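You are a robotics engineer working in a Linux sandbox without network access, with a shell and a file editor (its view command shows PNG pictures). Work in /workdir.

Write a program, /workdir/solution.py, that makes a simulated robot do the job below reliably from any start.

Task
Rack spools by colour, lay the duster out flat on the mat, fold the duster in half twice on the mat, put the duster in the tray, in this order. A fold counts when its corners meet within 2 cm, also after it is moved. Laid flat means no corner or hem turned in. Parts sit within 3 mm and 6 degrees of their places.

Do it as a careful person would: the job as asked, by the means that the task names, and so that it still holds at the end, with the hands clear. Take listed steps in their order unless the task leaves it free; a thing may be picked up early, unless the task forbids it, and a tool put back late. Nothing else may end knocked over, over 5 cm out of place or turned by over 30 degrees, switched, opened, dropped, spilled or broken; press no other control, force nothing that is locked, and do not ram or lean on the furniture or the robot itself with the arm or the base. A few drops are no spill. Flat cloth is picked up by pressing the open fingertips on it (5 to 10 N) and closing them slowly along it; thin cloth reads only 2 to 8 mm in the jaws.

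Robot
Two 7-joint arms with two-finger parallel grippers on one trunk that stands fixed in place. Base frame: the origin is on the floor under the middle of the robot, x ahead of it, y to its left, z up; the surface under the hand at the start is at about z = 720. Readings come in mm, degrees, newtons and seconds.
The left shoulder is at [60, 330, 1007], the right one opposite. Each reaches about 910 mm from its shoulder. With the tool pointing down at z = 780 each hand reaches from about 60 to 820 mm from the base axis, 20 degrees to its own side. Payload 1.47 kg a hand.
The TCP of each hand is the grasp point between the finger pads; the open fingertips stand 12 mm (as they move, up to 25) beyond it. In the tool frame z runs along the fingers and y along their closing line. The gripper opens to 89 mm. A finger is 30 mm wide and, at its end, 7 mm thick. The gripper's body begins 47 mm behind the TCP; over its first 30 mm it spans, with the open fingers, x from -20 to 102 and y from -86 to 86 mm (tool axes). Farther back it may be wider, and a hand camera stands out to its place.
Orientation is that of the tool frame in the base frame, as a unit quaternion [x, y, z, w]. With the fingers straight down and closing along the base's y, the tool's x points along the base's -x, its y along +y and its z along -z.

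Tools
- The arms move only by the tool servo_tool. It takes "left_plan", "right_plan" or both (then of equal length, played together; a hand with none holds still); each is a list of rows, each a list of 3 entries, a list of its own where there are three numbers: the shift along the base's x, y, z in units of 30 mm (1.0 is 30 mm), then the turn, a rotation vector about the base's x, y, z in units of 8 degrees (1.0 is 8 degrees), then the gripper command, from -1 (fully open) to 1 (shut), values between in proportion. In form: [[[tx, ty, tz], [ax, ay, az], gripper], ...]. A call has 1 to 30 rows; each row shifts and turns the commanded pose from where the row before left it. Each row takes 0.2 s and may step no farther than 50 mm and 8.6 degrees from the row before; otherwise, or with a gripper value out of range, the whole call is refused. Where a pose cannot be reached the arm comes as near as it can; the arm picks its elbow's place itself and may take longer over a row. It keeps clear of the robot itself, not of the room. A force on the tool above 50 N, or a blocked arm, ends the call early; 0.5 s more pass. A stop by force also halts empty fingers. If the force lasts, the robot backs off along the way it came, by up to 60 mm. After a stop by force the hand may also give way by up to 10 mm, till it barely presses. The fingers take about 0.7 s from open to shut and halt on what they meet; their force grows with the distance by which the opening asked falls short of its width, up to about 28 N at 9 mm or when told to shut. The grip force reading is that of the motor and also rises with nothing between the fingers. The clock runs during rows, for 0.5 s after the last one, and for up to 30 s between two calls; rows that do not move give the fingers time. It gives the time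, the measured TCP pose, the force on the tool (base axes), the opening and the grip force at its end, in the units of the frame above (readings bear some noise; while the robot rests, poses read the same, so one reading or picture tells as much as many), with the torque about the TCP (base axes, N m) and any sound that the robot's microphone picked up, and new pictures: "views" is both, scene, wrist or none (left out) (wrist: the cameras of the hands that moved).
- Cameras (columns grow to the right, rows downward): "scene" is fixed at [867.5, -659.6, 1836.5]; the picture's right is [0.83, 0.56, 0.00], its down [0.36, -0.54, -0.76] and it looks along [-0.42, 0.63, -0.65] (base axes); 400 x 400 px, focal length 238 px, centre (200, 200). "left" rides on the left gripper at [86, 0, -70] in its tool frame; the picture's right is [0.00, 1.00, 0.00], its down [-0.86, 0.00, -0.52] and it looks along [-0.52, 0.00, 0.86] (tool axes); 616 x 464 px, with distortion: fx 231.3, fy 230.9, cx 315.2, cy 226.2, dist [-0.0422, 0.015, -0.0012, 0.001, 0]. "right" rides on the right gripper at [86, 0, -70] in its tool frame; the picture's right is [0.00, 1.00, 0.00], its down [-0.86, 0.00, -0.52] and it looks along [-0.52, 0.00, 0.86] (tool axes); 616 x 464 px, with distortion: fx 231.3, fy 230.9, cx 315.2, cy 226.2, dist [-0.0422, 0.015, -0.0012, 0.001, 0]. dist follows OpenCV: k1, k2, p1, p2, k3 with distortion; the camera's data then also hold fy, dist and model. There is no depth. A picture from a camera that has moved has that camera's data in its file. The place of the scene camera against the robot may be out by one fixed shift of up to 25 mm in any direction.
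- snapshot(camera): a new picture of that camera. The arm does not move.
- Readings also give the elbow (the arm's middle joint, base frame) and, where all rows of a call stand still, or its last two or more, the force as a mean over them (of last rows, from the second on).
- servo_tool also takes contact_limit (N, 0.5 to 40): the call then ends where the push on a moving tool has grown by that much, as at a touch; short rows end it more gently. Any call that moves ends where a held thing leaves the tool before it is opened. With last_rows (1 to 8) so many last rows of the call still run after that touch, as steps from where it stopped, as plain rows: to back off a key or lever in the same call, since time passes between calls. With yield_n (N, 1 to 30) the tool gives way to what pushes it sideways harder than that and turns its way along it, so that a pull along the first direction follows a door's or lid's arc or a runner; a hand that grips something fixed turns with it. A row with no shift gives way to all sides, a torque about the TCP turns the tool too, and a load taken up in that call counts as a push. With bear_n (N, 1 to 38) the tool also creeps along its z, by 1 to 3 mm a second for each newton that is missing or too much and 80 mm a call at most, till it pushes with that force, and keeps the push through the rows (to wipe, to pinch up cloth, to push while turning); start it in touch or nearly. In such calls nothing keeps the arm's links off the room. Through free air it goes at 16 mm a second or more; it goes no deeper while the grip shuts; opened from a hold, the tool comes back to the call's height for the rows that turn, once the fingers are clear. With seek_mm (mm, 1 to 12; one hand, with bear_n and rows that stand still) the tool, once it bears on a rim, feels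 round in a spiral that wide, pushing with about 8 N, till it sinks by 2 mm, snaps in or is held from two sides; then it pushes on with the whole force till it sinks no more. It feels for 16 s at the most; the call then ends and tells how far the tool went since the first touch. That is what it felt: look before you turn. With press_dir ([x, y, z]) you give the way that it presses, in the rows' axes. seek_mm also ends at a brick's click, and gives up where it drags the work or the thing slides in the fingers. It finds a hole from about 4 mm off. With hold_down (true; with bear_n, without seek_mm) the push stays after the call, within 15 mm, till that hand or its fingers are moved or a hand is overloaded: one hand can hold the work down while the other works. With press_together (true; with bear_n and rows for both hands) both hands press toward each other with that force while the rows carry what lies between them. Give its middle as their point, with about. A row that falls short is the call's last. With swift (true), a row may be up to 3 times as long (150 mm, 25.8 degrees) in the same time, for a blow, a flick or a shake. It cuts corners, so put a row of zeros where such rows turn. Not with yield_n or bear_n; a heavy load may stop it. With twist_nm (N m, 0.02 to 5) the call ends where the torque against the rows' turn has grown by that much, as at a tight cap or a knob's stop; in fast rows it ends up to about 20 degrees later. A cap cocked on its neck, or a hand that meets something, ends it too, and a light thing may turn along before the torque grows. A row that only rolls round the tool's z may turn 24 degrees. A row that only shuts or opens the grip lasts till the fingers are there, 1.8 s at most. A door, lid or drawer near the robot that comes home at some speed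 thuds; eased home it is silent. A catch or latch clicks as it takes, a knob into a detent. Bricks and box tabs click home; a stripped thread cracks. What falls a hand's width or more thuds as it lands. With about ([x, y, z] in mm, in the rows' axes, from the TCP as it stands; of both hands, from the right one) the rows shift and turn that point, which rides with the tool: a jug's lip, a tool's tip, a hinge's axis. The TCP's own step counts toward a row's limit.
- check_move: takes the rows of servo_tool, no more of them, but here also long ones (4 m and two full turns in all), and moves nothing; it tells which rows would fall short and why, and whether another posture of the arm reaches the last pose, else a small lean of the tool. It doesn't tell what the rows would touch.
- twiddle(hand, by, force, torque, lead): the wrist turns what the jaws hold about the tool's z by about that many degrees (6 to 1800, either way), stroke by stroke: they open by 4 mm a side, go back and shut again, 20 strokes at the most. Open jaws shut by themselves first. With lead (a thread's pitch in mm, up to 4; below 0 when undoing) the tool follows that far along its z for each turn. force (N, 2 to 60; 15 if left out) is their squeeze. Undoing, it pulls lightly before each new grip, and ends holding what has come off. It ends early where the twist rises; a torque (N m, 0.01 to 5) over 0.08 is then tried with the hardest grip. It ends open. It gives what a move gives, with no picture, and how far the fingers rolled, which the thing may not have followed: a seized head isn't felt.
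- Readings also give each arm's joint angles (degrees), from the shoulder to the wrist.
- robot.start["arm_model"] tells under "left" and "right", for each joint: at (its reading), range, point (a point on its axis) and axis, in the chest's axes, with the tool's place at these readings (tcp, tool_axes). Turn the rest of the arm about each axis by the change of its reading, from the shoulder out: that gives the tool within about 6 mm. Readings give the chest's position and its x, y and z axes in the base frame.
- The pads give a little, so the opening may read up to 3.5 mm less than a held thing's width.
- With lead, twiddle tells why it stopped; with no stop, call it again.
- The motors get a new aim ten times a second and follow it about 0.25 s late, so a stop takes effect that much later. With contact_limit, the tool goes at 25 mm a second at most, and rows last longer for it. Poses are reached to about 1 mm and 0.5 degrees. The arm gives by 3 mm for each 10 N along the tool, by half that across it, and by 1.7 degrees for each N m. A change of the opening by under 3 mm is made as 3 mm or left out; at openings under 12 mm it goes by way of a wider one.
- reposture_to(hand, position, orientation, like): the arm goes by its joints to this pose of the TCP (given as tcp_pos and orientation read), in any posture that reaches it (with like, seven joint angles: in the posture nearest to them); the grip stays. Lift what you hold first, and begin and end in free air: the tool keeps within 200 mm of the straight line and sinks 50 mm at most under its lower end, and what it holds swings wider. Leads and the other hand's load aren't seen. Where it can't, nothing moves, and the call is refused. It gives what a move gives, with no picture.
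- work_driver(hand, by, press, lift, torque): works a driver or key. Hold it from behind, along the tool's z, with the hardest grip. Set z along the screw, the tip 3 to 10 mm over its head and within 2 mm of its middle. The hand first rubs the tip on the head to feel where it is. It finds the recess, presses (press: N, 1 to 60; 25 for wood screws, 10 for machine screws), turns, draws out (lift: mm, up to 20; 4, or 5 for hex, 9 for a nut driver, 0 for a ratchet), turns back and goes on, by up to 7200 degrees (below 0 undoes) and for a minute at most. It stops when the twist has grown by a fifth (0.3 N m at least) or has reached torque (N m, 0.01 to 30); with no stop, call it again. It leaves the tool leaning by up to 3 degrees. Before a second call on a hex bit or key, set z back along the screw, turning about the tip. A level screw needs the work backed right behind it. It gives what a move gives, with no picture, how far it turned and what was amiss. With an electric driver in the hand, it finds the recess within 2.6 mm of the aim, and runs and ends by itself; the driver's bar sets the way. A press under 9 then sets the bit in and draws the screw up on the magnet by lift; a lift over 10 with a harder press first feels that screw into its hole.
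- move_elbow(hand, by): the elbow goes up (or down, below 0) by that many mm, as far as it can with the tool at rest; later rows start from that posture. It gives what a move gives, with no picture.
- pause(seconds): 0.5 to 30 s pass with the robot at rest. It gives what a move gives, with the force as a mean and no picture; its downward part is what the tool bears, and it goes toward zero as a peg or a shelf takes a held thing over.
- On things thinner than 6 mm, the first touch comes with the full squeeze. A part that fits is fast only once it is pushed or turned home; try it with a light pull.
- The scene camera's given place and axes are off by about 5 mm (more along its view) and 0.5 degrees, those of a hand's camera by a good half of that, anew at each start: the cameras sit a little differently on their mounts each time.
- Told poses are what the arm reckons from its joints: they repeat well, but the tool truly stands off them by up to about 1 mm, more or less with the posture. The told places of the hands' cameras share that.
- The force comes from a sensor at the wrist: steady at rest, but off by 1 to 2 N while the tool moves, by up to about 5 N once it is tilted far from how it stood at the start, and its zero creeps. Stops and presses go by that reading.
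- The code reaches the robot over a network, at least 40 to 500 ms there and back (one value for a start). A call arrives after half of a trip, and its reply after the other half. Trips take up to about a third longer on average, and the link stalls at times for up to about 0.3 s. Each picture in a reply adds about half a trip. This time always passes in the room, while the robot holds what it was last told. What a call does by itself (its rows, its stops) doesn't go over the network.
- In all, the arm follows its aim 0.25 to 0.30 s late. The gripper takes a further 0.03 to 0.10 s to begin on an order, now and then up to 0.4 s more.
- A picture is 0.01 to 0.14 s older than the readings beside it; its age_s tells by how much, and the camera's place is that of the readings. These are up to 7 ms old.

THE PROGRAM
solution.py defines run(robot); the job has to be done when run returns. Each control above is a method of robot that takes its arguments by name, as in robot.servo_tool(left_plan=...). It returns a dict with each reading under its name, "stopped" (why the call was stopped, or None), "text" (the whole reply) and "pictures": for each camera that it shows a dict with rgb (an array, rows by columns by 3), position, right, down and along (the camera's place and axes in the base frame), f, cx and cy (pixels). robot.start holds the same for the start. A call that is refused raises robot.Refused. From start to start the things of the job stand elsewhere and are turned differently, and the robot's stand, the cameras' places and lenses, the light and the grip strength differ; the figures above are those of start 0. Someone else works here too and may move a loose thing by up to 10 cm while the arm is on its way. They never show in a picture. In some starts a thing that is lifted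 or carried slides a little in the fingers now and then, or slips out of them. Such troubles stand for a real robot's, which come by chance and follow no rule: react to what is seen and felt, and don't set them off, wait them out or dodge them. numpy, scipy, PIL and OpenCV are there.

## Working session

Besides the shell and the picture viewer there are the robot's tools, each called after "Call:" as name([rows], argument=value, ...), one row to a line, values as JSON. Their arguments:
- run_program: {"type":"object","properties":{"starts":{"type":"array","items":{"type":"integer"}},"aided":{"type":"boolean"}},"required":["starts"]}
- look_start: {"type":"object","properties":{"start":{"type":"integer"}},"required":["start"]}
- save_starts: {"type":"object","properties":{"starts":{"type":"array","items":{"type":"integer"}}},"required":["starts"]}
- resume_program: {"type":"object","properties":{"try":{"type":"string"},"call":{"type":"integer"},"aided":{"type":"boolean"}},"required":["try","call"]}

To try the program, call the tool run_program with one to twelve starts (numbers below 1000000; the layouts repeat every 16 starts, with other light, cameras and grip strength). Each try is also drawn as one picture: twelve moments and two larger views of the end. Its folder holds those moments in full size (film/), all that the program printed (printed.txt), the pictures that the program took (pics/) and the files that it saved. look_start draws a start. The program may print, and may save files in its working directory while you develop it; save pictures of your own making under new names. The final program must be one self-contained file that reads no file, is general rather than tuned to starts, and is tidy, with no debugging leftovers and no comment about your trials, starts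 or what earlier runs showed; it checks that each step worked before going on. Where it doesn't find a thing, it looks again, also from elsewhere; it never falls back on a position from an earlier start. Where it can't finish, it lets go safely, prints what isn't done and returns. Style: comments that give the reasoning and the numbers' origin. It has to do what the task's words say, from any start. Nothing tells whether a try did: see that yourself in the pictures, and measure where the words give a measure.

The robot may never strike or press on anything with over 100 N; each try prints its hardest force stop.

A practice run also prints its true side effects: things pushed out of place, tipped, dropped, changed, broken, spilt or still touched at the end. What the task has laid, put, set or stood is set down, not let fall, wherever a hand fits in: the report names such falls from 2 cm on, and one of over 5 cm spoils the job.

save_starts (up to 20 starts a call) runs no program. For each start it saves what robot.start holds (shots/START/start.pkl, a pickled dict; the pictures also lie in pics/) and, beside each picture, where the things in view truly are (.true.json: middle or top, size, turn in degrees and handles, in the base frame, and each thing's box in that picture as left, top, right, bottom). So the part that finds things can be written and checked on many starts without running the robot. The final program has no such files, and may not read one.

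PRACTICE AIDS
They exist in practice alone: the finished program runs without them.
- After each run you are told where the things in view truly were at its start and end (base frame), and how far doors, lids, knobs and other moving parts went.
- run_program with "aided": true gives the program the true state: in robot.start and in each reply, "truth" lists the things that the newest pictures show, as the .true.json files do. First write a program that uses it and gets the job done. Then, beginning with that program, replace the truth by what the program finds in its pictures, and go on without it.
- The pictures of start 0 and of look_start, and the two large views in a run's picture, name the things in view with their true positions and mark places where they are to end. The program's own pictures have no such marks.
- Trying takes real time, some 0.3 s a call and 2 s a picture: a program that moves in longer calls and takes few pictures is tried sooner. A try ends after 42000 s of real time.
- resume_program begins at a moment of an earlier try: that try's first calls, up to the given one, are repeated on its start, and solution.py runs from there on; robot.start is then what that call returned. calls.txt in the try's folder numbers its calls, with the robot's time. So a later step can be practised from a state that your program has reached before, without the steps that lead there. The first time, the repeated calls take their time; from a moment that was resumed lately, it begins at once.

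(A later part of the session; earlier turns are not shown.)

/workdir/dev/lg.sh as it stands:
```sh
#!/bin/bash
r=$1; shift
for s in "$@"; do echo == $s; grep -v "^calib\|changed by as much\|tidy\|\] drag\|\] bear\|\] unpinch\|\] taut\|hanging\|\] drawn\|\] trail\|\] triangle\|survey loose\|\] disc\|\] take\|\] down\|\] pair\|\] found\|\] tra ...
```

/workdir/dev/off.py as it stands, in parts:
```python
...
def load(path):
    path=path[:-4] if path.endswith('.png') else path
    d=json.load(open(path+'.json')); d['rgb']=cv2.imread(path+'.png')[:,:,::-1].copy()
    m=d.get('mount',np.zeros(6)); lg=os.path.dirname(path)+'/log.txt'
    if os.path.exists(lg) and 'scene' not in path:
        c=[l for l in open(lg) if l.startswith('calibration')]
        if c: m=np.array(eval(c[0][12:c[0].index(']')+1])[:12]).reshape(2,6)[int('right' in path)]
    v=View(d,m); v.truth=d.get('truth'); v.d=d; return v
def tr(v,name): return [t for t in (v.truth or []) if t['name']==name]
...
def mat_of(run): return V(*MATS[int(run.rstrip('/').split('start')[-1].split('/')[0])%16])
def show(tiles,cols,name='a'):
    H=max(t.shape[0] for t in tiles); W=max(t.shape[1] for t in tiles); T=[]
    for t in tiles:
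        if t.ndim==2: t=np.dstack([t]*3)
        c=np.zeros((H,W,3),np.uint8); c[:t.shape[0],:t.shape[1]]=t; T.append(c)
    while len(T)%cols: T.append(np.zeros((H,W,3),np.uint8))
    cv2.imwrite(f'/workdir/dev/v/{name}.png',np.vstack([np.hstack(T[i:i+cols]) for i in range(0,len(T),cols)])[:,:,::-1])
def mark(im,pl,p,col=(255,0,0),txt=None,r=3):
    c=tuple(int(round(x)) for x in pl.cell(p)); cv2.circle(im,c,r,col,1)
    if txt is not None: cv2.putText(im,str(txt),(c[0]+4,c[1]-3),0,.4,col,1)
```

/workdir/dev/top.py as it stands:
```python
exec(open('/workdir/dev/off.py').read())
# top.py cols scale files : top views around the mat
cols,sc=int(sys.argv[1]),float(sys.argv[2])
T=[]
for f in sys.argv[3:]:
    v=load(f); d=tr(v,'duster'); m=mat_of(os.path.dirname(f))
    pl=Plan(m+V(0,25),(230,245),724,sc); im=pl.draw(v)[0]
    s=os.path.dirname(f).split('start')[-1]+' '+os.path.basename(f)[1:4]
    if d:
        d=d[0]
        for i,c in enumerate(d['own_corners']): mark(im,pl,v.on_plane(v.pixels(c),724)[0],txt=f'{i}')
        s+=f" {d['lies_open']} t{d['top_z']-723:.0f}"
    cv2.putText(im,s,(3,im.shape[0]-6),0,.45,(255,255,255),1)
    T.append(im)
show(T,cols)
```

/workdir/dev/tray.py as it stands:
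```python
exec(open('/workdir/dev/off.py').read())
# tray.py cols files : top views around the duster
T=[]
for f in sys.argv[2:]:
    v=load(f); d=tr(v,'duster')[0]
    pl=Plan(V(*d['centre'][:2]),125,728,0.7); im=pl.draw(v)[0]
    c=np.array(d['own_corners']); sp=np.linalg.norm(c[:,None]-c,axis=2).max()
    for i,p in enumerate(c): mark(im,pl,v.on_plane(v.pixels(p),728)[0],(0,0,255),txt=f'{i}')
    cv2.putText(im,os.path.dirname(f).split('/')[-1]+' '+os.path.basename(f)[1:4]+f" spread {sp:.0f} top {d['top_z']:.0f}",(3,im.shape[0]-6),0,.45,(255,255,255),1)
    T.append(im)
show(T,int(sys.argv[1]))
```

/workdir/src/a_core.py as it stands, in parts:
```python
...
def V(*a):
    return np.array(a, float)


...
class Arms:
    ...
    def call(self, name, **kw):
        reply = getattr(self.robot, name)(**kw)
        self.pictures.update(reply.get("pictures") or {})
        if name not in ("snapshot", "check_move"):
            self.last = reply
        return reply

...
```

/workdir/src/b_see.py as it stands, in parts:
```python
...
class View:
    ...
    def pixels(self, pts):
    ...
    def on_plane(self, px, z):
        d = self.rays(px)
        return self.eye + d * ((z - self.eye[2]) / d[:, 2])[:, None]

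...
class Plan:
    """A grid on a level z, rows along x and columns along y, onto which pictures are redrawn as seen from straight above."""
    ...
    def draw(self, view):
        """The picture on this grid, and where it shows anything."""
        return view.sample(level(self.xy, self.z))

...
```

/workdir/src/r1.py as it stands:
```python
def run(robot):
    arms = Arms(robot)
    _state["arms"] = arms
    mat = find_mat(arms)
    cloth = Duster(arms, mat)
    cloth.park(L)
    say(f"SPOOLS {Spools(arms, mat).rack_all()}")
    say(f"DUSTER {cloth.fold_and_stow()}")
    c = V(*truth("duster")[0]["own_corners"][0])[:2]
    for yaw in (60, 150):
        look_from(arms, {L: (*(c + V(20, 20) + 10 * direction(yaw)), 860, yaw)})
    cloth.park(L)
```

```bash
cd /workdir; sed -i 's/\\|\\] down"/\\|\\] down\\|\\] pair\\|\\] found\\|\\] tray"/' dev/lg.sh; dev/lg.sh 065 0 2 3 6 10 13
```

```text
== 0
[22] trouble the fingers did not close on the spool r g0.0
[73] SPOOLS True
[78] corner [440 277] out 160
[82] pinch w40 l g3.5
[85] tip [465 73] angle 62 length 244
[92] pinch w40 l g2.4
[95] tip [508 59] angle 91 length 249
[102] pinch w40 l g2.4
[105] tip [568 17] angle 96 length 293
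[109] pinch w56 r g2.1
[112] span 326
[113] TROUBLE the hands do not hold two corners l g2.1 r g2.1
[121] corner [430 -3] out -135
[125] pinch w40 l g2.4
[128] tip [502 155] angle 74 length 156
[135] pinch w40 l g2.8
[138] tip [454 96] angle 65 length 226
[145] pinch w40 l g8.8
[148] tip [535 112] angle 81 length 196
[151] TROUBLE the duster stays bunched l g40.2 r g88.9
[154] corner [507 132] out -136
[158] pinch w40 l g2.1
[161] tip [447 89] angle 95 length 234
[168] pinch w40 l g2.4
[171] tip [537 5] angle 90 length 303
[175] pinch w56 r g3.1
[178] span 387
[187] advance 37
[191] pinch w48 r g2.4
[202] LOOK smooth 0 area 62.3 open 0.78 top 758
[202] sides [249 247 242 274] gaps [ 3 30 1 18] dents [ 6 35 17 11] off [-36 10] fault 34.6
[207] LOOK smooth 1 area 71.3 open 0.89 top 752
[207] sides [268 251 277 287] gaps [ 3 25 2 17] dents [56 25 47 1] off [ 1 -0] fault 56.4
[207] roll side 0 at [460 144]
[212] LOOK smooth 2 area 77.3 open 0.94 top 742
[212] sides [287 247 304 285] gaps [ 2 14 12 15] dents [11 13 4 1] off [ 3 -17] fault 13.5
[217] LOOK smooth 3 area 77.9 open 0.95 top 743
[217] sides [291 257 292 281] gaps [ 2 6 1 13] dents [4 1 8 2] off [ 1 -18] fault 11.4
[217] roll side 2 at [657 185]
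[222] LOOK smooth 4 area 77.9 open 0.97 top 742
[222] sides [290 272 282 280] gaps [ 2 18 3 14] dents [14 8 6 1] off [0 2] fault 15.7
[227] LOOK smooth 5 area 79.0 open 1.0 top 742
[227] sides [292 275 284 276] gaps [ 2 9 2 10] dents [ 6 2 13 1] off [-2 -1] fault 13.0
[227] roll side 2 at [686 168]
[232] LOOK smooth 6 area 78.1 open 0.97 top 742
[232] sides [291 277 277 274] gaps [ 1 11 2 11] dents [ 6 2 18 1] off [-8 20] fault 17.6
[232] TROUBLE the duster does not come flat l g88.9 r g88.9
[235] corner [459 -53] out -137
[239] pinch w40 l g2.4
[242] tip [454 43] angle 93 length 277
[249] pinch w40 l g2.1
[252] tip [498 2] angle 92 length 308
[256] pinch w56 r g3.1
[259] span 337
[260] TROUBLE the hands do not hold two corners l g2.1 r g3.1
[267] corner [448 9] out -138
[271] pinch w40 l g3.1
[274] tip [471 169] angle 82 length 152
[281] pinch w40 l g1.8
[284] tip [593 13] angle 66 length 301
[288] pinch w56 r g2.8
[291] span 330
[292] TROUBLE the hands do not hold two corners l g1.8 r g2.8
[299] corner [446 -4] out -135
[303] pinch w40 l g2.4
 ! 304 stopped in row 11 (left hand): the held thing left the tool; the commanded pose is now the measured one
[304] TROUBLE stopped in row 11 (left hand): the held thing left the tool; the commanded pose is now the measured one l g0.0 r g88.5
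[308] corner [465 -42] out -131
[312] pinch w40 l g8.0
[315] tip [542 205] angle 130 length 104
[322] pinch w40 l g3.1
[325] tip [615 380] angle 71 length 111
[328] TROUBLE the hand can't get at a corner l g39.9 r g88.5
[331] corner [482 307] out -127
[335] pinch w40 l g3.1
[338] tip [624 389] angle 54 length 122
[341] TROUBLE the hand can't get at a corner l g39.9 r g88.5
[344] corner [489 321] out -123
[348] pinch w40 l g10.5
[351] tip [601 210] angle 128 length 121
[354] TROUBLE the hand can't get at a corner l g39.5 r g88.5
[357] corner [465 353] out 157
[361] pinch w40 l g3.8
[364] tip [533 136] angle 107 length 172
[371] pinch w40 l g1.8
[374] tip [476 59] angle 82 length 255
[381] pinch w40 l g7.3
[384] tip [464 30] angle 62 length 286
[388] pinch w56 r g2.4
[391] span 321
[400] advance 28
[404] pinch w48 r g3.1
[414] LOOK smooth 0 area 44.4 open 0.54 top 765
[414] sides [242 209 178 254] gaps [15 30 2 10] dents [52 13 16 9] off [-84 -11] fault 51.7
[414] TROUBLE the duster does not come flat l g88.9 r g86.4
[414] DUSTER False
== 2
[63] SPOOLS True
[68] corner [545 393] out 41
[72] pinch w40 l g2.6
[75] tip [601 -48] angle 107 length 258
[82] pinch w40 l g13.4
[85] tip [575 49] angle 99 length 161
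[92] pinch w40 l g2.6
[95] tip [499 62] angle 66 length 168
[98] TROUBLE the duster stays bunched l g40.3 r g89.0
[101] corner [489 77] out -129
[105] pinch w40 l g1.9
[108] tip [566 -9] angle 105 length 218
[115] pinch w40 l g2.9
[118] tip [516 81] angle 68 length 143
[125] pinch w40 l g2.6
[128] tip [607 -12] angle 127 length 223
[131] TROUBLE the duster stays bunched l g40.3 r g89.0
[134] corner [658 10] out -20
[138] pinch w40 l g1.9
[141] tip [619 -71] angle 107 length 283
[148] pinch w40 l g9.0
[151] tip [604 -78] angle 114 length 288
[155] pinch w56 r g2.6
[158] span 360
[159] TROUBLE the hands do not hold two corners l g1.9 r g1.3
[166] corner [ 504 -114] out -134
[170] pinch w40 l g2.6
[173] tip [485 85] angle 97 length 157
[180] pinch w40 l g0.6
[184] pinch w45 l g2.6
[187] tip [578 -55] angle 112 length 265
[194] pinch w40 l g2.6
[197] tip [500 -35] angle 75 length 256
[201] pinch w56 r g2.9
[204] span 299
[205] TROUBLE the hands do not hold two corners l g2.6 r g2.9
[212] corner [ 493 -111] out -134
[216] pinch w40 l g3.2
[219] tip [628 70] angle 103 length 147
[226] pinch w40 l g2.9
[229] tip [649 270] angle 39 length 92
[232] TROUBLE the hand can't get at a corner l g39.0 r g88.3
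[235] corner [580 305] out 108
[239] pinch w40 l g2.9
[242] tip [607 -11] angle 68 length 222
[249] pinch w40 l g11.5
[252] tip [ 632 -121] angle 125 length 335
[256] pinch w56 r g2.6
[259] span 365
[268] advance 30
[272] pinch w48 r g2.6
[282] LOOK smooth 0 area 52.7 open 0.68 top 767
[282] sides [258 218 271 206] gaps [22 24 5 24] dents [14 42 17 23] off [-43 9] fault 41.6
[282] TROUBLE the duster does not come flat l g89.0 r g89.0
[285] corner [ 569 -146] out -133
[289] pinch w40 l g1.9
[292] tip [562 -11] angle 85 length 221
[299] pinch w40 l g2.9
[302] tip [497 -25] angle 100 length 249
[309] pinch w40 l g2.6
[312] tip [611 12] angle 100 length 200
[315] TROUBLE the duster stays bunched l g39.7 r g89.0
[318] corner [612 11] out -57
[322] pinch w40 l g4.8
[325] tip [611 42] angle 108 length 170
[332] pinch w40 l g2.9
[335] tip [574 12] angle 66 length 196
[342] pinch w40 l g3.2
[345] tip [553 -21] angle 83 length 232
[348] TROUBLE the duster stays bunched l g39.7 r g89.0
[351] corner [533 -4] out -144
[355] pinch w40 l g2.9
[358] tip [517 7] angle 96 length 211
[365] pinch w40 l g4.5
[368] tip [615 25] angle 108 length 188
[375] pinch w40 l g2.6
[378] tip [524 -56] angle 69 length 272
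[382] pinch w56 r g2.9
[385] span 295
[386] TROUBLE the hands do not hold two corners l g2.9 r g2.9
[393] corner [ 475 -111] out -141
[397] pinch w40 l g3.8
[400] tip [503 51] angle 66 length 176
[407] pinch w40 l g2.6
[410] tip [493 2] angle 122 length 226
[417] pinch w40 l g2.6
[420] tip [611 5] angle 108 length 207
[423] TROUBLE the duster stays bunched l g40.0 r g88.3
[423] DUSTER False
== 3
[64] SPOOLS True
[69] corner [456 267] out -34
[73] pinch w40 l g2.8
[76] tip [435 76] angle 95 length 183
[83] pinch w40 l g2.0
[86] tip [420 33] angle 87 length 226
[93] pinch w40 l g2.5
[96] tip [365 112] angle 86 length 160
[99] TROUBLE the duster stays bunched l g40.0 r g88.8
[102] corner [366 111] out -103
[106] pinch w40 l g2.0
[109] tip [385 13] angle 97 length 250
[116] pinch w40 l g11.2
[119] tip [466 112] angle 107 length 152
[126] pinch w40 l g2.5
[129] tip [437 139] angle 93 length 121
[132] TROUBLE the duster stays bunched l g40.3 r g88.8
[135] corner [471 263] out -4
[139] pinch w40 l g2.0
[142] tip [344 78] angle 101 length 201
[149] pinch w40 l g2.0
[152] tip [327 202] angle 102 length 118
[159] pinch w40 l g2.5
[162] tip [399 72] angle 92 length 190
[165] TROUBLE the duster stays bunched l g40.3 r g88.8
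[169] corner [429 83] out -38
[173] pinch w40 l g2.8
[176] tip [425 -17] angle 106 length 276
[183] pinch w40 l g1.1
[187] pinch w45 l g2.5
[190] tip [430 3] angle 101 length 256
[197] pinch w40 l g1.1
[201] pinch w45 l g2.5
[204] tip [448 -42] angle 94 length 302
[208] pinch w56 r g3.1
[211] span 359
[220] advance 23
[224] pinch w48 r g0.0
[228] pinch w53 r g2.5
[238] LOOK smooth 0 area 66.6 open 0.83 top 753
[238] sides [230 267 250 301] gaps [ 4 12 2 20] dents [10 7 35 9] off [-129 -22] fault 35.4
[245] LOOK smooth 1 area 76.4 open 0.96 top 741
[245] sides [261 291 267 292] gaps [0 3 3 1] dents [ 3 6 4 13] off [-26 -10] fault 12.8
[245] roll side 3 at [407 -20]
[250] LOOK smooth 2 area 76.7 open 0.96 top 741
[250] sides [266 292 268 291] gaps [3 4 3 2] dents [ 4 6 5 17] off [-24 -10] fault 17.2
[255] LOOK smooth 3 area 72.8 open 0.92 top 740
[255] sides [243 293 272 287] gaps [2 1 3 2] dents [12 4 5 20] off [-14 -3] fault 20.3
[255] roll side 3 at [408 -33]
[260] LOOK smooth 4 area 73.0 open 0.92 top 740
[260] sides [242 293 273 288] gaps [2 1 2 3] dents [12 4 4 18] off [-13 -3] fault 18.2
[265] LOOK smooth 5 area 73.1 open 0.92 top 740
[265] sides [243 292 273 288] gaps [2 1 2 3] dents [12 4 3 19] off [-13 -3] fault 18.8
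[265] roll side 3 at [405 -24]
[270] LOOK smooth 6 area 73.2 open 0.92 top 740
[270] sides [243 292 272 288] gaps [2 1 1 3] dents [11 4 2 19] off [-13 -3] fault 18.7
[270] TROUBLE the duster does not come flat l g88.8 r g88.8
[273] corner [642 -82] out -45
[277] pinch w40 l g2.0
[280] tip [475 29] angle 101 length 234
[287] pinch w40 l g2.5
[290] tip [453 -18] angle 111 length 278
[294] pinch w56 r g2.8
[297] span 337
[298] TROUBLE the hands do not hold two corners l g2.5 r g2.8
[305] corner [345 -56] out -137
[309] pinch w40 l g2.0
[312] tip [374 174] angle 136 length 102
[319] pinch w40 l g7.6
[322] tip [380 361] angle 41 length 113
[329] pinch w40 l g3.1
[332] tip [434 91] angle 82 length 167
[335] TROUBLE the duster stays bunched l g40.0 r g88.8
[338] corner [428 88] out -108
[342] pinch w40 l g2.0
[345] tip [504 -13] angle 64 length 283
[352] pinch w40 l g2.5
[355] tip [474 -13] angle 84 length 277
[359] pinch w56 r g2.5
[362] span 319
[363] TROUBLE the hands do not hold two corners l g2.5 r g2.5
[370] corner [447 -17] out -19
[374] pinch w40 l g0.3
[378] pinch w45 l g2.5
[381] tip [424 52] angle 78 length 207
[388] pinch w40 l g2.0
[391] tip [432 -7] angle 55 length 267
[398] pinch w40 l g3.1
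[401] tip [542 101] angle 123 length 194
[404] TROUBLE the duster stays bunched l g40.3 r g88.8
[407] corner [533 77] out -47
[411] pinch w40 l g2.8
[414] tip [447 70] angle 88 length 190
[421] pinch w40 l g2.8
[424] tip [472 59] angle 108 length 204
[431] pinch w40 l g4.5
[434] tip [419 82] angle 110 length 177
[437] TROUBLE the duster stays bunched l g39.5 r g88.8
[440] corner [388 99] out -141
[444] pinch w40 l g1.1
[448] pinch w45 l g2.5
[451] tip [363 35] angle 135 length 234
[458] pinch w40 l g2.0
[461] tip [412 17] angle 123 length 243
[468] pinch w40 l g3.9
[471] tip [359 118] angle 95 length 159
[474] TROUBLE the duster stays bunched l g40.3 r g88.8
[474] DUSTER False
== 6
[63] SPOOLS True
[68] corner [446 633] out 46
[72] pinch w40 l g2.8
[75] tip [522 152] angle 99 length 359
[79] pinch w56 r g2.8
[82] span 380
[91] advance 25
[95] pinch w48 r g2.8
[105] LOOK smooth 0 area 60.8 open 0.78 top 757
[105] sides [276 226 248 265] gaps [19 32 8 9] dents [15 31 35 15] off [-76 1] fault 35.4
[111] LOOK smooth 1 area 75.0 open 0.95 top 744
[111] sides [292 258 277 272] gaps [ 2 12 1 2] dents [7 5 4 2] off [0 4] fault 9.6
[116] LOOK smooth 2 area 79.4 open 0.98 top 743
[116] sides [295 268 285 277] gaps [2 8 1 3] dents [3 2 3 1] off [2 2] fault 5.6
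[121] LOOK smooth 3 area 80.3 open 1.0 top 740
[121] sides [295 274 288 275] gaps [2 7 3 2] dents [2 2 3 1] off [-0 3] fault 5.3
[125] pinch w56 l g2.4 r g2.4
[129] fold 1 area 40.6 open 0.49 top 750 [[421,397,724],[417,391,724],[419,127,750],[436,132,723]]
[129] width 261 depth 151 right 145
[136] packet [137 151] fill 0.98 area 20.2 open 0.26 top 746 [[421,127,746],[426,129,741],[422,120,742],[436,132,723]]
[140] pinch w84 l g3.2
[147] packet [140 152] fill 0.88 area 18.8 open 0.24 top 753 [[601,502,736],[604,496,733],[600,485,730],[602,488,725]]
[147] DUSTER True
== 10
[63] SPOOLS True
[68] corner [488 282] out 56
[72] pinch w40 l g2.4
[75] tip [ 477 -169] angle 85 length 333
[79] pinch w56 r g4.0
[82] span 369
[91] advance 10
[96] advance 14
[101] advance 19
[105] pinch w48 r g3.2
[115] LOOK smooth 0 area 49.0 open 0.63 top 762
[115] sides [255 222 231 209] gaps [17 42 0 4] dents [13 42 20 9] off [-70 19] fault 42.5
[115] TROUBLE the duster does not come flat l g88.8 r g88.8
[118] corner [531 -52] out 147
[122] pinch w40 l g0.0
[126] pinch w45 l g2.4
[129] tip [ 505 -173] angle 110 length 333
[133] pinch w56 r g2.0
[136] span 377
[145] advance 21
[149] pinch w48 r g0.0
[153] pinch w53 r g2.4
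[163] LOOK smooth 0 area 63.5 open 0.8 top 752
[163] sides [253 283 213 286] gaps [ 3 40 10 8] dents [17 21 4 6] off [-51 -13] fault 37.6
[168] LOOK smooth 1 area 77.2 open 0.97 top 738
[168] sides [272 275 273 298] gaps [ 6 17 10 0] dents [14 10 3 1] off [-4 -7] fault 15.1
[168] roll side 0 at [ 465 -225]
[173] LOOK smooth 2 area 73.8 open 0.93 top 748
[173] sides [266 288 274 267] gaps [12 14 12 1] dents [10 13 3 28] off [ -1 -11] fault 27.6
[178] LOOK smooth 3 area 77.7 open 0.96 top 731
[178] sides [270 279 272 298] gaps [ 5 8 10 0] dents [ 6 10 2 2] off [ 2 -4] fault 9.8
[178] roll side 1 at [ 459 -246]
[183] LOOK smooth 4 area 70.2 open 0.89 top 749
[183] sides [242 280 253 300] gaps [ 7 8 24 1] dents [42 54 2 2] off [14 -4] fault 53.9
[188] LOOK smooth 5 area 75.9 open 0.94 top 740
[188] sides [274 287 250 293] gaps [1 3 8 1] dents [2 8 5 2] off [6 2] fault 11.4
[188] roll side 1 at [ 460 -245]
[193] LOOK smooth 6 area 67.0 open 0.83 top 754
[193] sides [243 285 226 294] gaps [ 1 7 11 2] dents [ 3 12 5 2] off [21 2] fault 23.6
[193] TROUBLE the duster does not come flat l g88.4 r g88.8
[196] corner [ 701 -191] out -44
[200] pinch w40 l g6.0
[203] tip [578 16] angle 69 length 151
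[210] pinch w40 l g2.4
[213] tip [573 -94] angle 74 length 257
[220] pinch w40 l g2.8
[223] tip [572 -95] angle 63 length 258
[227] pinch w56 r g7.6
[230] span 312
[231] TROUBLE the hands do not hold two corners l g2.8 r g2.4
[238] corner [415 112] out 137
[242] pinch w40 l g2.0
[245] tip [ 425 -202] angle 61 length 376
 ! 249 stopped in row 3 (right hand): the held thing left the tool; the commanded pose is now the measured one
[249] pinch w56 r g31.6
[252] span 388
[261] advance 39
[265] pinch w48 r g2.8
[275] LOOK smooth 0 area 53.7 open 0.69 top 765
[275] sides [232 229 286 218] gaps [ 3 25 1 37] dents [18 34 44 59] off [-39 -4] fault 58.8
[275] TROUBLE the duster does not come flat l g88.8 r g88.8
[278] corner [ 559 -228] out -104
[282] pinch w40 l g2.4
[285] tip [626 46] angle 125 length 149
[288] TROUBLE the hand can't get at a corner l g40.4 r g88.8
[291] corner [534 233] out 78
[295] pinch w40 l g2.4
[298] tip [587 -49] angle 110 length 216
[305] pinch w40 l g5.6
[308] tip [560 -30] angle 74 length 191
[315] pinch w40 l g6.8
[318] tip [529 -92] angle 39 length 251
[322] pinch w56 r g2.0
[325] span 306
[326] TROUBLE the hands do not hold two corners l g2.0 r g2.0
[333] corner [ 428 -155] out -138
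[337] pinch w40 l g8.0
[340] tip [573 64] angle 89 length 104
[347] pinch w40 l g2.4
[350] tip [537 -71] angle 84 length 231
[357] pinch w40 l g2.8
[360] tip [570 -47] angle 77 length 210
[363] TROUBLE the duster stays bunched l g39.6 r g88.4
[366] corner [518 227] out 100
[370] pinch w40 l g3.2
[373] tip [ 472 -127] angle 69 length 291
[380] pinch w40 l g11.2
[383] tip [ 490 -159] angle 93 length 321
[387] pinch w56 r g2.8
[390] span 369
[399] advance 5
[404] advance 15
[408] pinch w48 r g3.2
[418] LOOK smooth 0 area 63.6 open 0.8 top 753
[418] sides [286 205 259 311] gaps [48 24 8 9] dents [44 15 54 4] off [-51 12] fault 54.4
[423] LOOK smooth 1 area 75.5 open 0.92 top 744
[423] sides [296 251 286 279] gaps [ 7 29 2 1] dents [26 8 2 2] off [-9 9] fault 26.7
[423] roll side 0 at [ 456 -224]
[428] LOOK smooth 2 area 72.4 open 0.88 top 744
[428] sides [298 261 284 252] gaps [10 32 2 1] dents [27 8 3 7] off [-7 4] fault 30.3
[433] LOOK smooth 3 area 77.1 open 0.95 top 745
[433] sides [297 273 295 257] gaps [ 7 26 1 2] dents [15 10 2 4] off [-2 1] fault 23.5
[433] roll side 0 at [ 447 -217]
[438] LOOK smooth 4 area 75.2 open 0.94 top 752
[438] sides [283 271 303 257] gaps [13 24 0 9] dents [15 9 2 13] off [ 6 -17] fault 22.2
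[443] LOOK smooth 5 area 74.9 open 0.95 top 743
[443] sides [279 262 299 269] gaps [ 1 15 4 5] dents [22 11 4 44] off [ 6 -7] fault 44.0
[443] roll side 3 at [ 508 -209]
[448] LOOK smooth 6 area 74.7 open 0.94 top 743
[448] sides [281 262 296 269] gaps [ 1 15 4 3] dents [23 12 4 46] off [ 5 -7] fault 45.6
[448] TROUBLE the duster does not come flat l g88.8 r g88.8
[452] LOOK smooth 0 area 74.6 open 0.94 top 743
[452] sides [278 262 297 268] gaps [ 1 13 4 3] dents [22 10 4 46] off [ 5 -8] fault 45.6
[457] LOOK smooth 1 area 78.5 open 0.99 top 736
[457] sides [290 272 293 271] gaps [ 1 22 3 4] dents [13 8 4 1] off [ 3 -3] fault 19.8
[457] roll side 0 at [ 517 -222]
[462] LOOK smooth 2 area 77.4 open 0.97 top 737
[462] sides [286 271 295 267] gaps [ 3 20 1 4] dents [11 6 3 3] off [ 7 -17] fault 18.4
[467] LOOK smooth 3 area 78.6 open 0.98 top 733
[467] sides [292 275 291 268] gaps [ 1 22 1 3] dents [11 6 2 3] off [ 6 -14] fault 19.6
[467] roll side 0 at [ 491 -211]
[472] LOOK smooth 4 area 76.6 open 0.95 top 740
[472] sides [286 274 295 263] gaps [ 7 22 1 8] dents [15 4 5 7] off [ 9 -35] fault 20.3
[477] LOOK smooth 5 area 76.8 open 0.96 top 739
[477] sides [289 275 294 262] gaps [ 7 23 3 6] dents [17 4 4 7] off [ 9 -34] fault 20.6
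[477] roll side 0 at [ 492 -176]
[482] LOOK smooth 6 area 74.8 open 0.93 top 746
[482] sides [277 282 295 255] gaps [ 8 28 1 8] dents [21 2 4 7] off [ 10 -62] fault 25.9
[482] TROUBLE the duster does not come flat l g88.8 r g88.8
[485] corner [ 712 -163] out -50
[489] pinch w40 l g2.0
[492] tip [479 -92] angle 122 length 256
[499] pinch w40 l g1.6
[502] tip [ 642 -179] angle 120 length 356
[506] pinch w56 r g10.4
[509] span 400
[518] advance 3
[523] advance 3
[528] advance 11
[532] pinch w48 r g4.8
[540] advance 18
[544] pinch w48 r g12.4
[554] LOOK smooth 0 area 72.3 open 0.9 top 748
[554] sides [265 266 309 262] gaps [ 0 13 31 19] dents [12 6 29 15] off [-30 -19] fault 29.4
[559] LOOK smooth 1 area 74.9 open 0.93 top 750
[559] sides [272 269 302 272] gaps [ 1 9 29 6] dents [15 4 24 10] off [-8 -5] fault 27.3
[559] roll side 2 at [452 14]
[564] LOOK smooth 2 area 75.0 open 0.93 top 750
[564] sides [275 269 300 271] gaps [ 0 12 28 6] dents [14 6 25 10] off [-9 -5] fault 26.5
[569] LOOK smooth 3 area 73.1 open 0.91 top 742
[569] sides [264 271 301 259] gaps [ 2 5 26 5] dents [ 3 2 19 13] off [-10 -17] fault 24.4
[569] roll side 2 at [457 12]
[574] LOOK smooth 4 area 73.2 open 0.91 top 742
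[574] sides [264 271 301 258] gaps [ 2 5 27 4] dents [ 2 2 21 13] off [-10 -16] fault 24.7
[579] LOOK smooth 5 area 73.5 open 0.92 top 742
[579] sides [264 275 299 257] gaps [ 3 2 26 4] dents [ 4 1 21 13] off [-10 -15] fault 24.3
[579] roll side 2 at [457 11]
[584] LOOK smooth 6 area 73.5 open 0.92 top 742
[584] sides [265 275 299 257] gaps [ 3 2 26 4] dents [ 4 1 21 13] off [-10 -15] fault 24.2
[584] TROUBLE the duster does not come flat l g88.8 r g88.8
[584] DUSTER False
== 13
[64] SPOOLS True
[69] corner [340 323] out -174
[73] pinch w40 l g1.9
[76] tip [433 62] angle 94 length 300
[80] pinch w56 r g2.4
[83] span 320
[84] TROUBLE the hands do not hold two corners l g1.9 r g2.4
[91] corner [381 30] out -140
[95] pinch w40 l g1.9
[98] tip [454 234] angle 96 length 128
[105] pinch w40 l g1.9
[108] tip [459 212] angle 113 length 148
[115] pinch w40 l g5.7
[118] tip [421 91] angle 84 length 273
[122] pinch w56 r g1.9
[125] span 326
[126] TROUBLE the hands do not hold two corners l g1.9 r g1.9
[134] corner [379 33] out -136
[138] pinch w40 l g1.9
[141] tip [492 188] angle 76 length 171
[148] pinch w40 l g2.4
[151] tip [510 64] angle 94 length 295
[155] pinch w56 r g2.4
[158] span 330
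[159] TROUBLE the hands do not hold two corners l g2.4 r g2.4
[166] corner [479 329] out 58
[170] pinch w40 l g2.4
[173] tip [489 -13] angle 60 length 372
 ! 177 stopped in row 2 (right hand): the held thing left the tool; the commanded pose is now the measured one
[177] pinch w56 r g43.2
[180] span 390
 ! 185 right hand out of reach, approached as far as the arm can: row 3 (row 3: joint 1 at its end (1 is at the shoulder); short by 40.0 mm and 0.0 degrees)
[185] TROUBLE out of reach l g2.4 r g0.0
 ! 188 right hand out of reach, approached as far as the arm can: row 4 (row 4: joint 1 at its end (1 is at the shoulder); short by 12.0 mm and 0.0 degrees)
[191] corner [401 29] out -134
[195] pinch w40 l g1.9
[198] tip [472 188] angle 69 length 171
[205] pinch w40 l g2.4
[208] tip [482 81] angle 62 length 276
[212] pinch w56 r g2.7
[215] span 311
[216] TROUBLE the hands do not hold two corners l g2.4 r g2.7
[224] corner [344 345] out 109
[228] pinch w40 l g1.6
[231] tip [441 -36] angle 79 length 396
[235] pinch w56 r g2.7
[238] span 402
 ! 245 right hand out of reach, approached as far as the arm can: row 4 (row 4: joint 1 at its end (1 is at the shoulder); short by 1.0 mm and 0.0 degrees)
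[245] TROUBLE out of reach l g1.6 r g0.0
 ! 249 right hand out of reach, approached as far as the arm can: row 1 (row 1: joint 1 at its end (1 is at the shoulder); short by 12.0 mm and 0.0 degrees)
[253] corner [574 122] out 6
[257] pinch w40 l g0.0
[261] pinch w45 l g2.7
[264] tip [484 20] angle 110 length 338
[268] pinch w56 r g1.9
[271] span 374
 ! 278 right hand out of reach, approached as far as the arm can: row 6 (row 6: joint 1 at its end (1 is at the shoulder); short by 1.0 mm and 0.0 degrees)
[278] TROUBLE out of reach l g1.9 r g0.0
 ! 282 right hand out of reach, approached as far as the arm can: row 1 (row 1: joint 1 at its end (1 is at the shoulder); short by 24.0 mm and 0.0 degrees)
 ! 283 right hand out of reach, approached as far as the arm can: row 2 (row 2: joint 1 at its end (1 is at the shoulder); short by 9.0 mm and 0.0 degrees)
[283] TROUBLE out of reach l g40.0 r g40.0
[286] corner [403 30] out -135
[290] pinch w40 l g5.7
[293] tip [472 210] angle 76 length 149
[300] pinch w40 l g3.2
[303] tip [439 117] angle 75 length 245
[310] pinch w40 l g1.9
[313] tip [523 149] angle 83 length 213
[316] TROUBLE the duster stays bunched l g40.0 r g88.8
[319] corner [533 166] out -43
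[323] pinch w40 l g2.4
[326] tip [467 40] angle 71 length 318
[330] pinch w56 r g2.4
[333] span 378
 ! 340 right hand out of reach, approached as far as the arm can: row 10 (row 10: joint 1 at its end (1 is at the shoulder); short by 2.0 mm and 0.0 degrees)
[340] TROUBLE out of reach l g1.9 r g0.0
 ! 344 right hand out of reach, approached as far as the arm can: row 1 (row 1: joint 1 at its end (1 is at the shoulder); short by 24.0 mm and 0.0 degrees)
[344] DUSTER False
 ! 345 left hand out of reach, approached as far as the arm can: row 2 (row 2: the arm would meet the other arm; short by 39.0 mm and 3.0 degrees)
```

```bash
cd /workdir; d=runs/065_start0; ls $d/p0[7-9]*.png $d/p1[0-7]*.png | sed 's/.*\///; s/.png//' | tr '\n' ' '; cat > dev/wide.py <<'E'
exec(open('/workdir/dev/off.py').read())
# wide.py cols scale files : wide top views
cols,sc=int(sys.argv[1]),float(sys.argv[2])
T=[]
for f in sys.argv[3:]:
    v=load(f); d=tr(v,'duster'); m=mat_of(os.path.dirname(f))
    c=V(*d[0]['centre'][:2]) if d else m
    pl=Plan(c,(150,215),724,sc); im=pl.draw(v)[0]
    s=os.path.dirname(f).split('start')[-1]+' '+os.path.basename(f)[1:4]
    if d:
        d=d[0]
        for i,c in enumerate(d['own_corners']): mark(im,pl,v.on_plane(v.pixels(c),724)[0],txt=f'{i}')
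        s+=f" {d['lies_open']} t{d['top_z']-723:.0f}"
    cv2.putText(im,s,(3,im.shape[0]-6),0,.45,(255,255,255),1)
    T.append(im)
show(T,cols)
E
python3 dev/wide.py 4 1.1 $d/p078_left.png $d/p085_right.png $d/p095_right.png $d/p105_right.png $d/p121_left.png $d/p128_right.png $d/p138_right.png $d/p148_right.png $d/p154_left.png $d/p161_right.png $d/p171_right.png $d/p182_right.png $d/p308_left.png $d/p315_right.png $d/p325_right.png $d/p331_left.png
```

```text
p072_right p073_right p074_left p075_left p077_left p078_left p085_right p095_right p105_right p119_left p121_left p128_right p138_right p148_right p153_left p154_left p161_right p171_right 
```

View /workdir/dev/v/a.png

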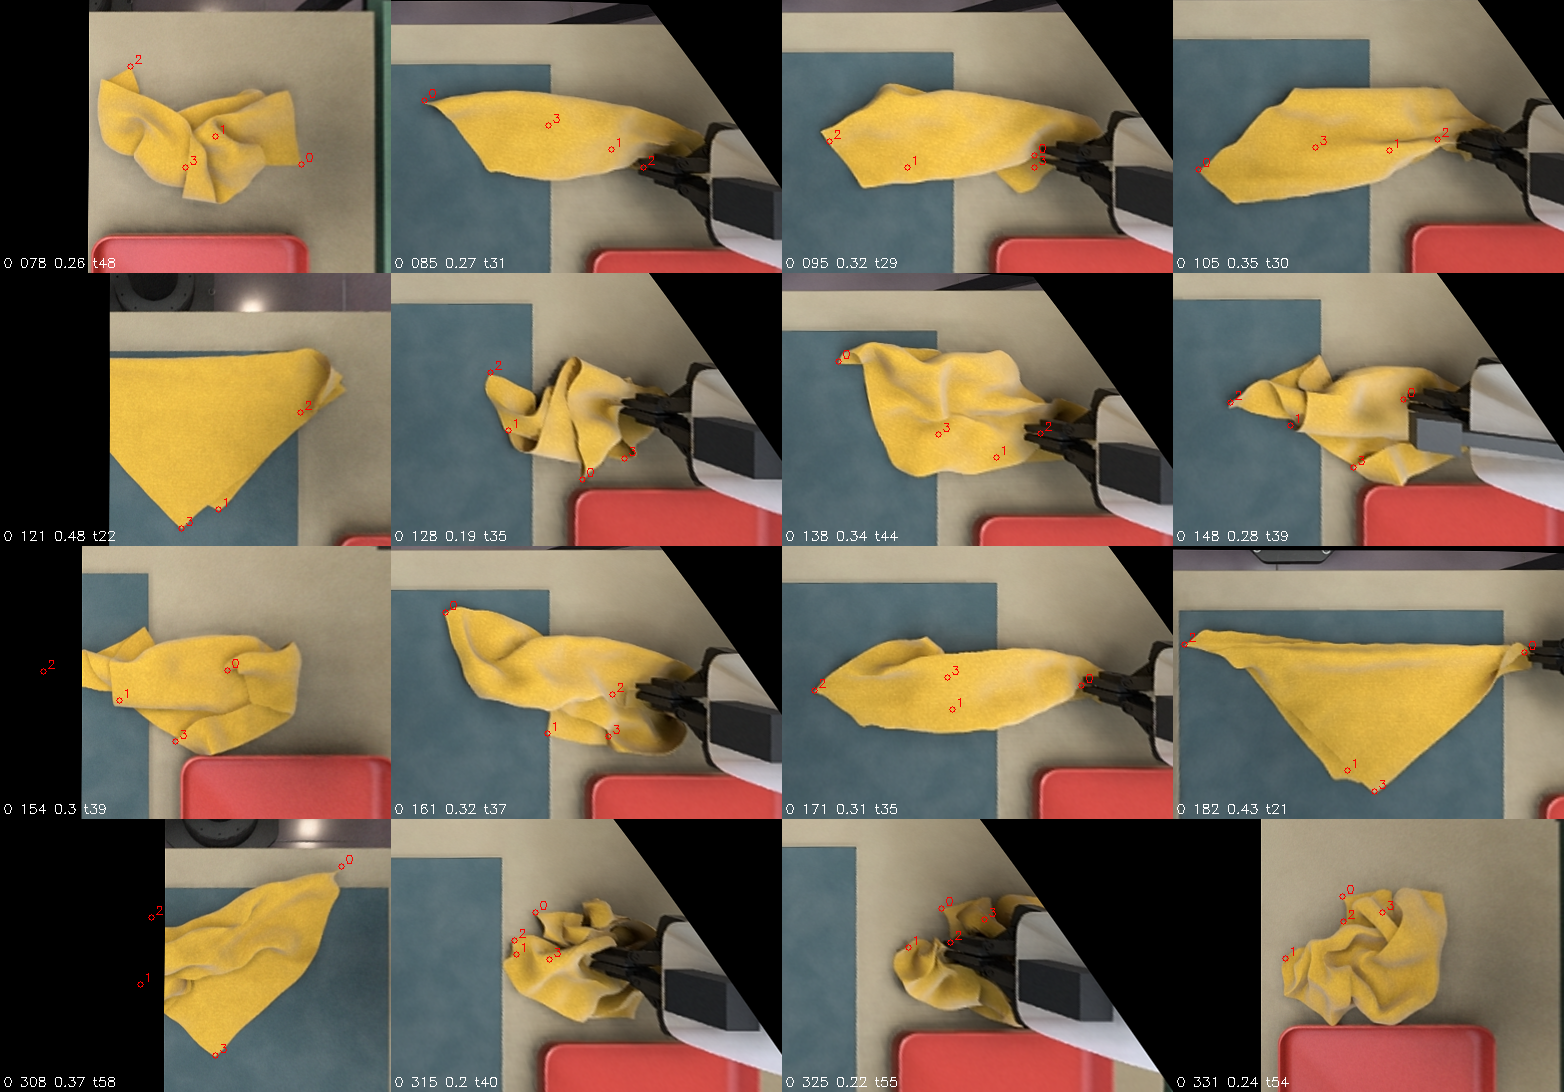

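```bash
cd /workdir; a=runs/065_start0; b=runs/065_start3; c=runs/065_start10; python3 dev/top.py 5 1.55 $a/p{202,207,212,227,232}_left.png $b/p{238,245,250,255,270}_left.png $c/p{163,168,178,423,457}_left.png $c/p{467,554,559,569,584}_left.png
```

```text
Traceback (most recent call last):
  File "/workdir/dev/top.py", line 6, in <module>
    v=load(f); d=tr(v,'duster'); m=mat_of(os.path.dirname(f))
  File "<string>", line 8, in load
FileNotFoundError: [Errno 2] No such file or directory: 'runs/065_start0/p202_left.json'
```

View /workdir/dev/v/a.png

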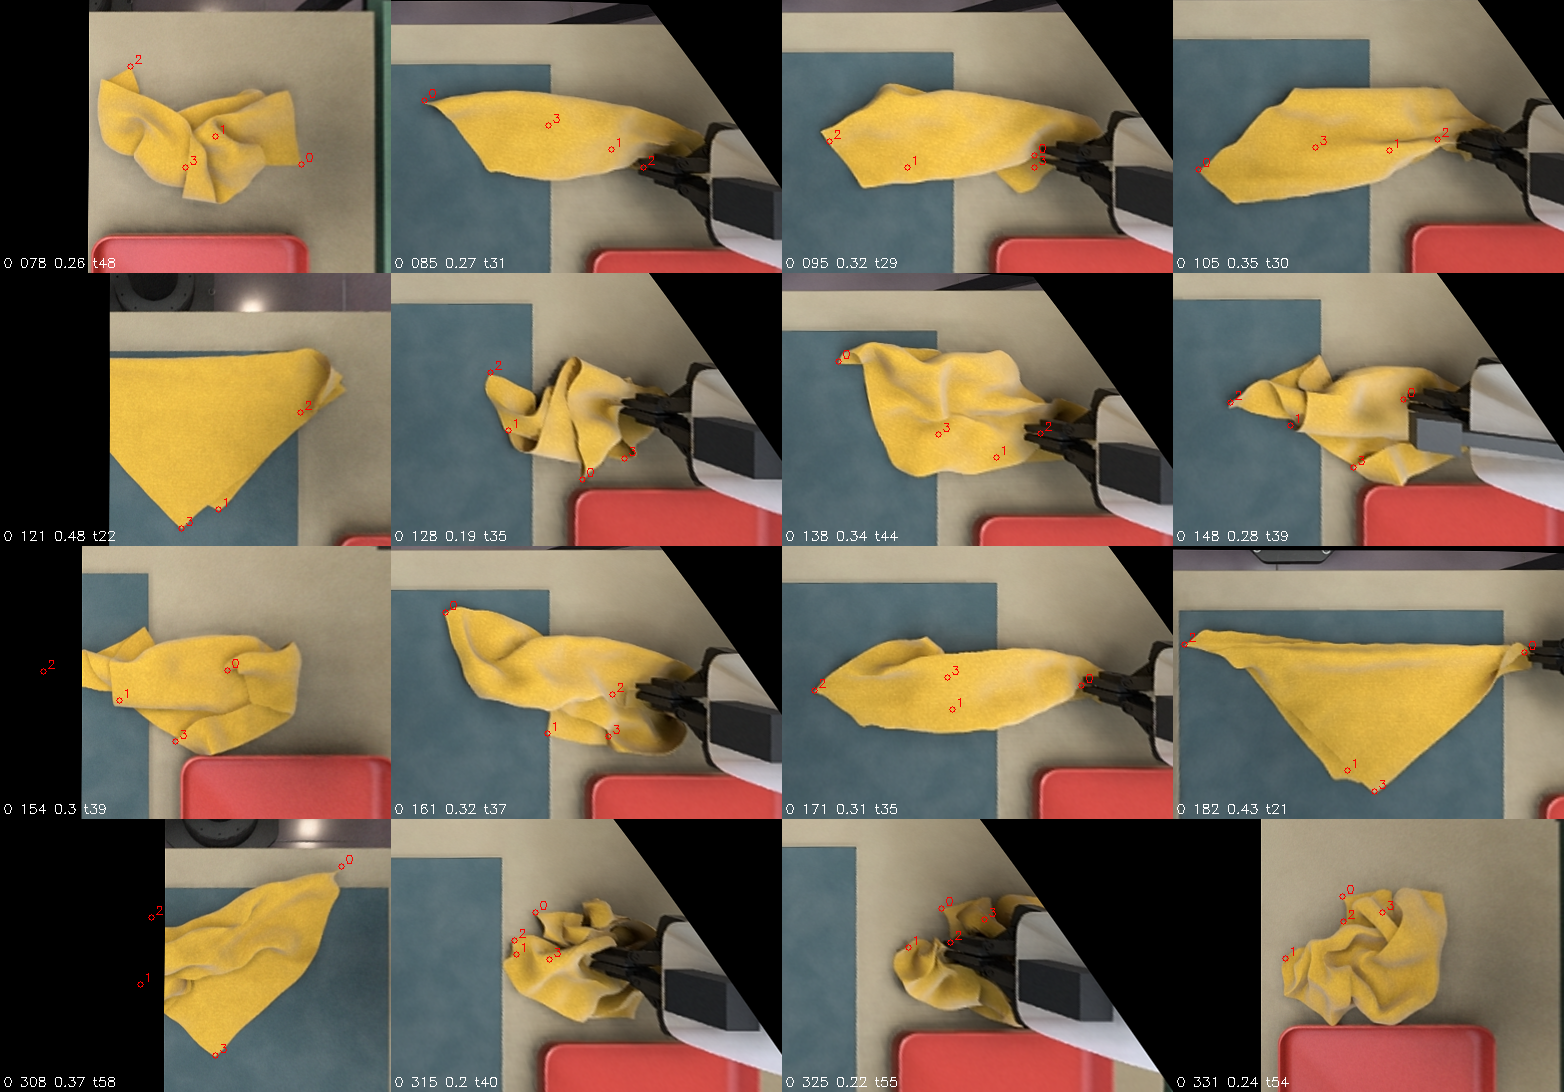

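```bash
cd /workdir; for s in 0 3 10 6; do d=runs/065_start$s; echo $s $(ls $d/p*.png | wc -l) $(ls $d/p*.json | wc -l) $(ls $d/p*.png | tail -n 1) $(du -sh $d | cut -f1) pics $(ls $d/pics | wc -l); done; ls runs/065_start0/pics | tail -n 8; cat runs/065_start0/pics/$(ls runs/065_start0/pics | grep json | tail -n 1) | head -c 700; echo; df -h /workdir | tail -n 1
```

```text
0 91 91 runs/065_start0/p416_left.png 69M pics 188
3 91 91 runs/065_start3/p476_left.png 75M pics 188
10 144 144 runs/065_start10/p586_left.png 108M pics 294
6 47 47 runs/065_start6/p149_left.png 37M pics 100
472_left.json
472_left.png
472_right.json
472_right.png
473_left.json
473_left.png
474_left.json
474_left.png
{"position": [804.6, 111.7, 931.0], "right": [-0.4961, -0.8683, -0.001], "down": [-0.7426, 0.4237, 0.5186], "along": [-0.4498, 0.258, -0.8551], "f": 231.3, "cx": 315.2, "cy": 226.2, "fy": 230.9, "dist": [-0.0422, 0.015, -0.0012, 0.001, 0], "model": "radial", "age_s": 0.084}
/dev/vda        252G  3.4G   78G   5% /
```

```bash
cd /workdir; cat >> dev/off.py <<'E'
def files(args):
    """run_start:call[l|r],call.. -> newest picture at or before that call"""
    out=[]
    for a in args:
        if ':' not in a: out.append(a); continue
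        r,cs=a.split(':'); r='/workdir/runs/'+r.replace('s','_start')
        for c in cs.split(','):
            cam={'r':'right','l':'left','s':'scene'}.get(c[-1],'left'); n=int(c.rstrip('lrs'))
            out.append([f for f in sorted(glob.glob(f'{r}/p*_{cam}.png')) if int(os.path.basename(f)[1:4])<=n][-1])
    return out
E
sed -i 's/for f in sys.argv\[3:\]/for f in files(sys.argv[3:])/' dev/top.py dev/wide.py; sed -i 's/for f in sys.argv\[2:\]/for f in files(sys.argv[2:])/' dev/tray.py
python3 dev/top.py 5 1.55 065s0:202,207,212,227,232 065s3:238,245,250,255,270 065s10:163,168,178,423,457,467,554,559,569,584
```

```text
(no output)
```

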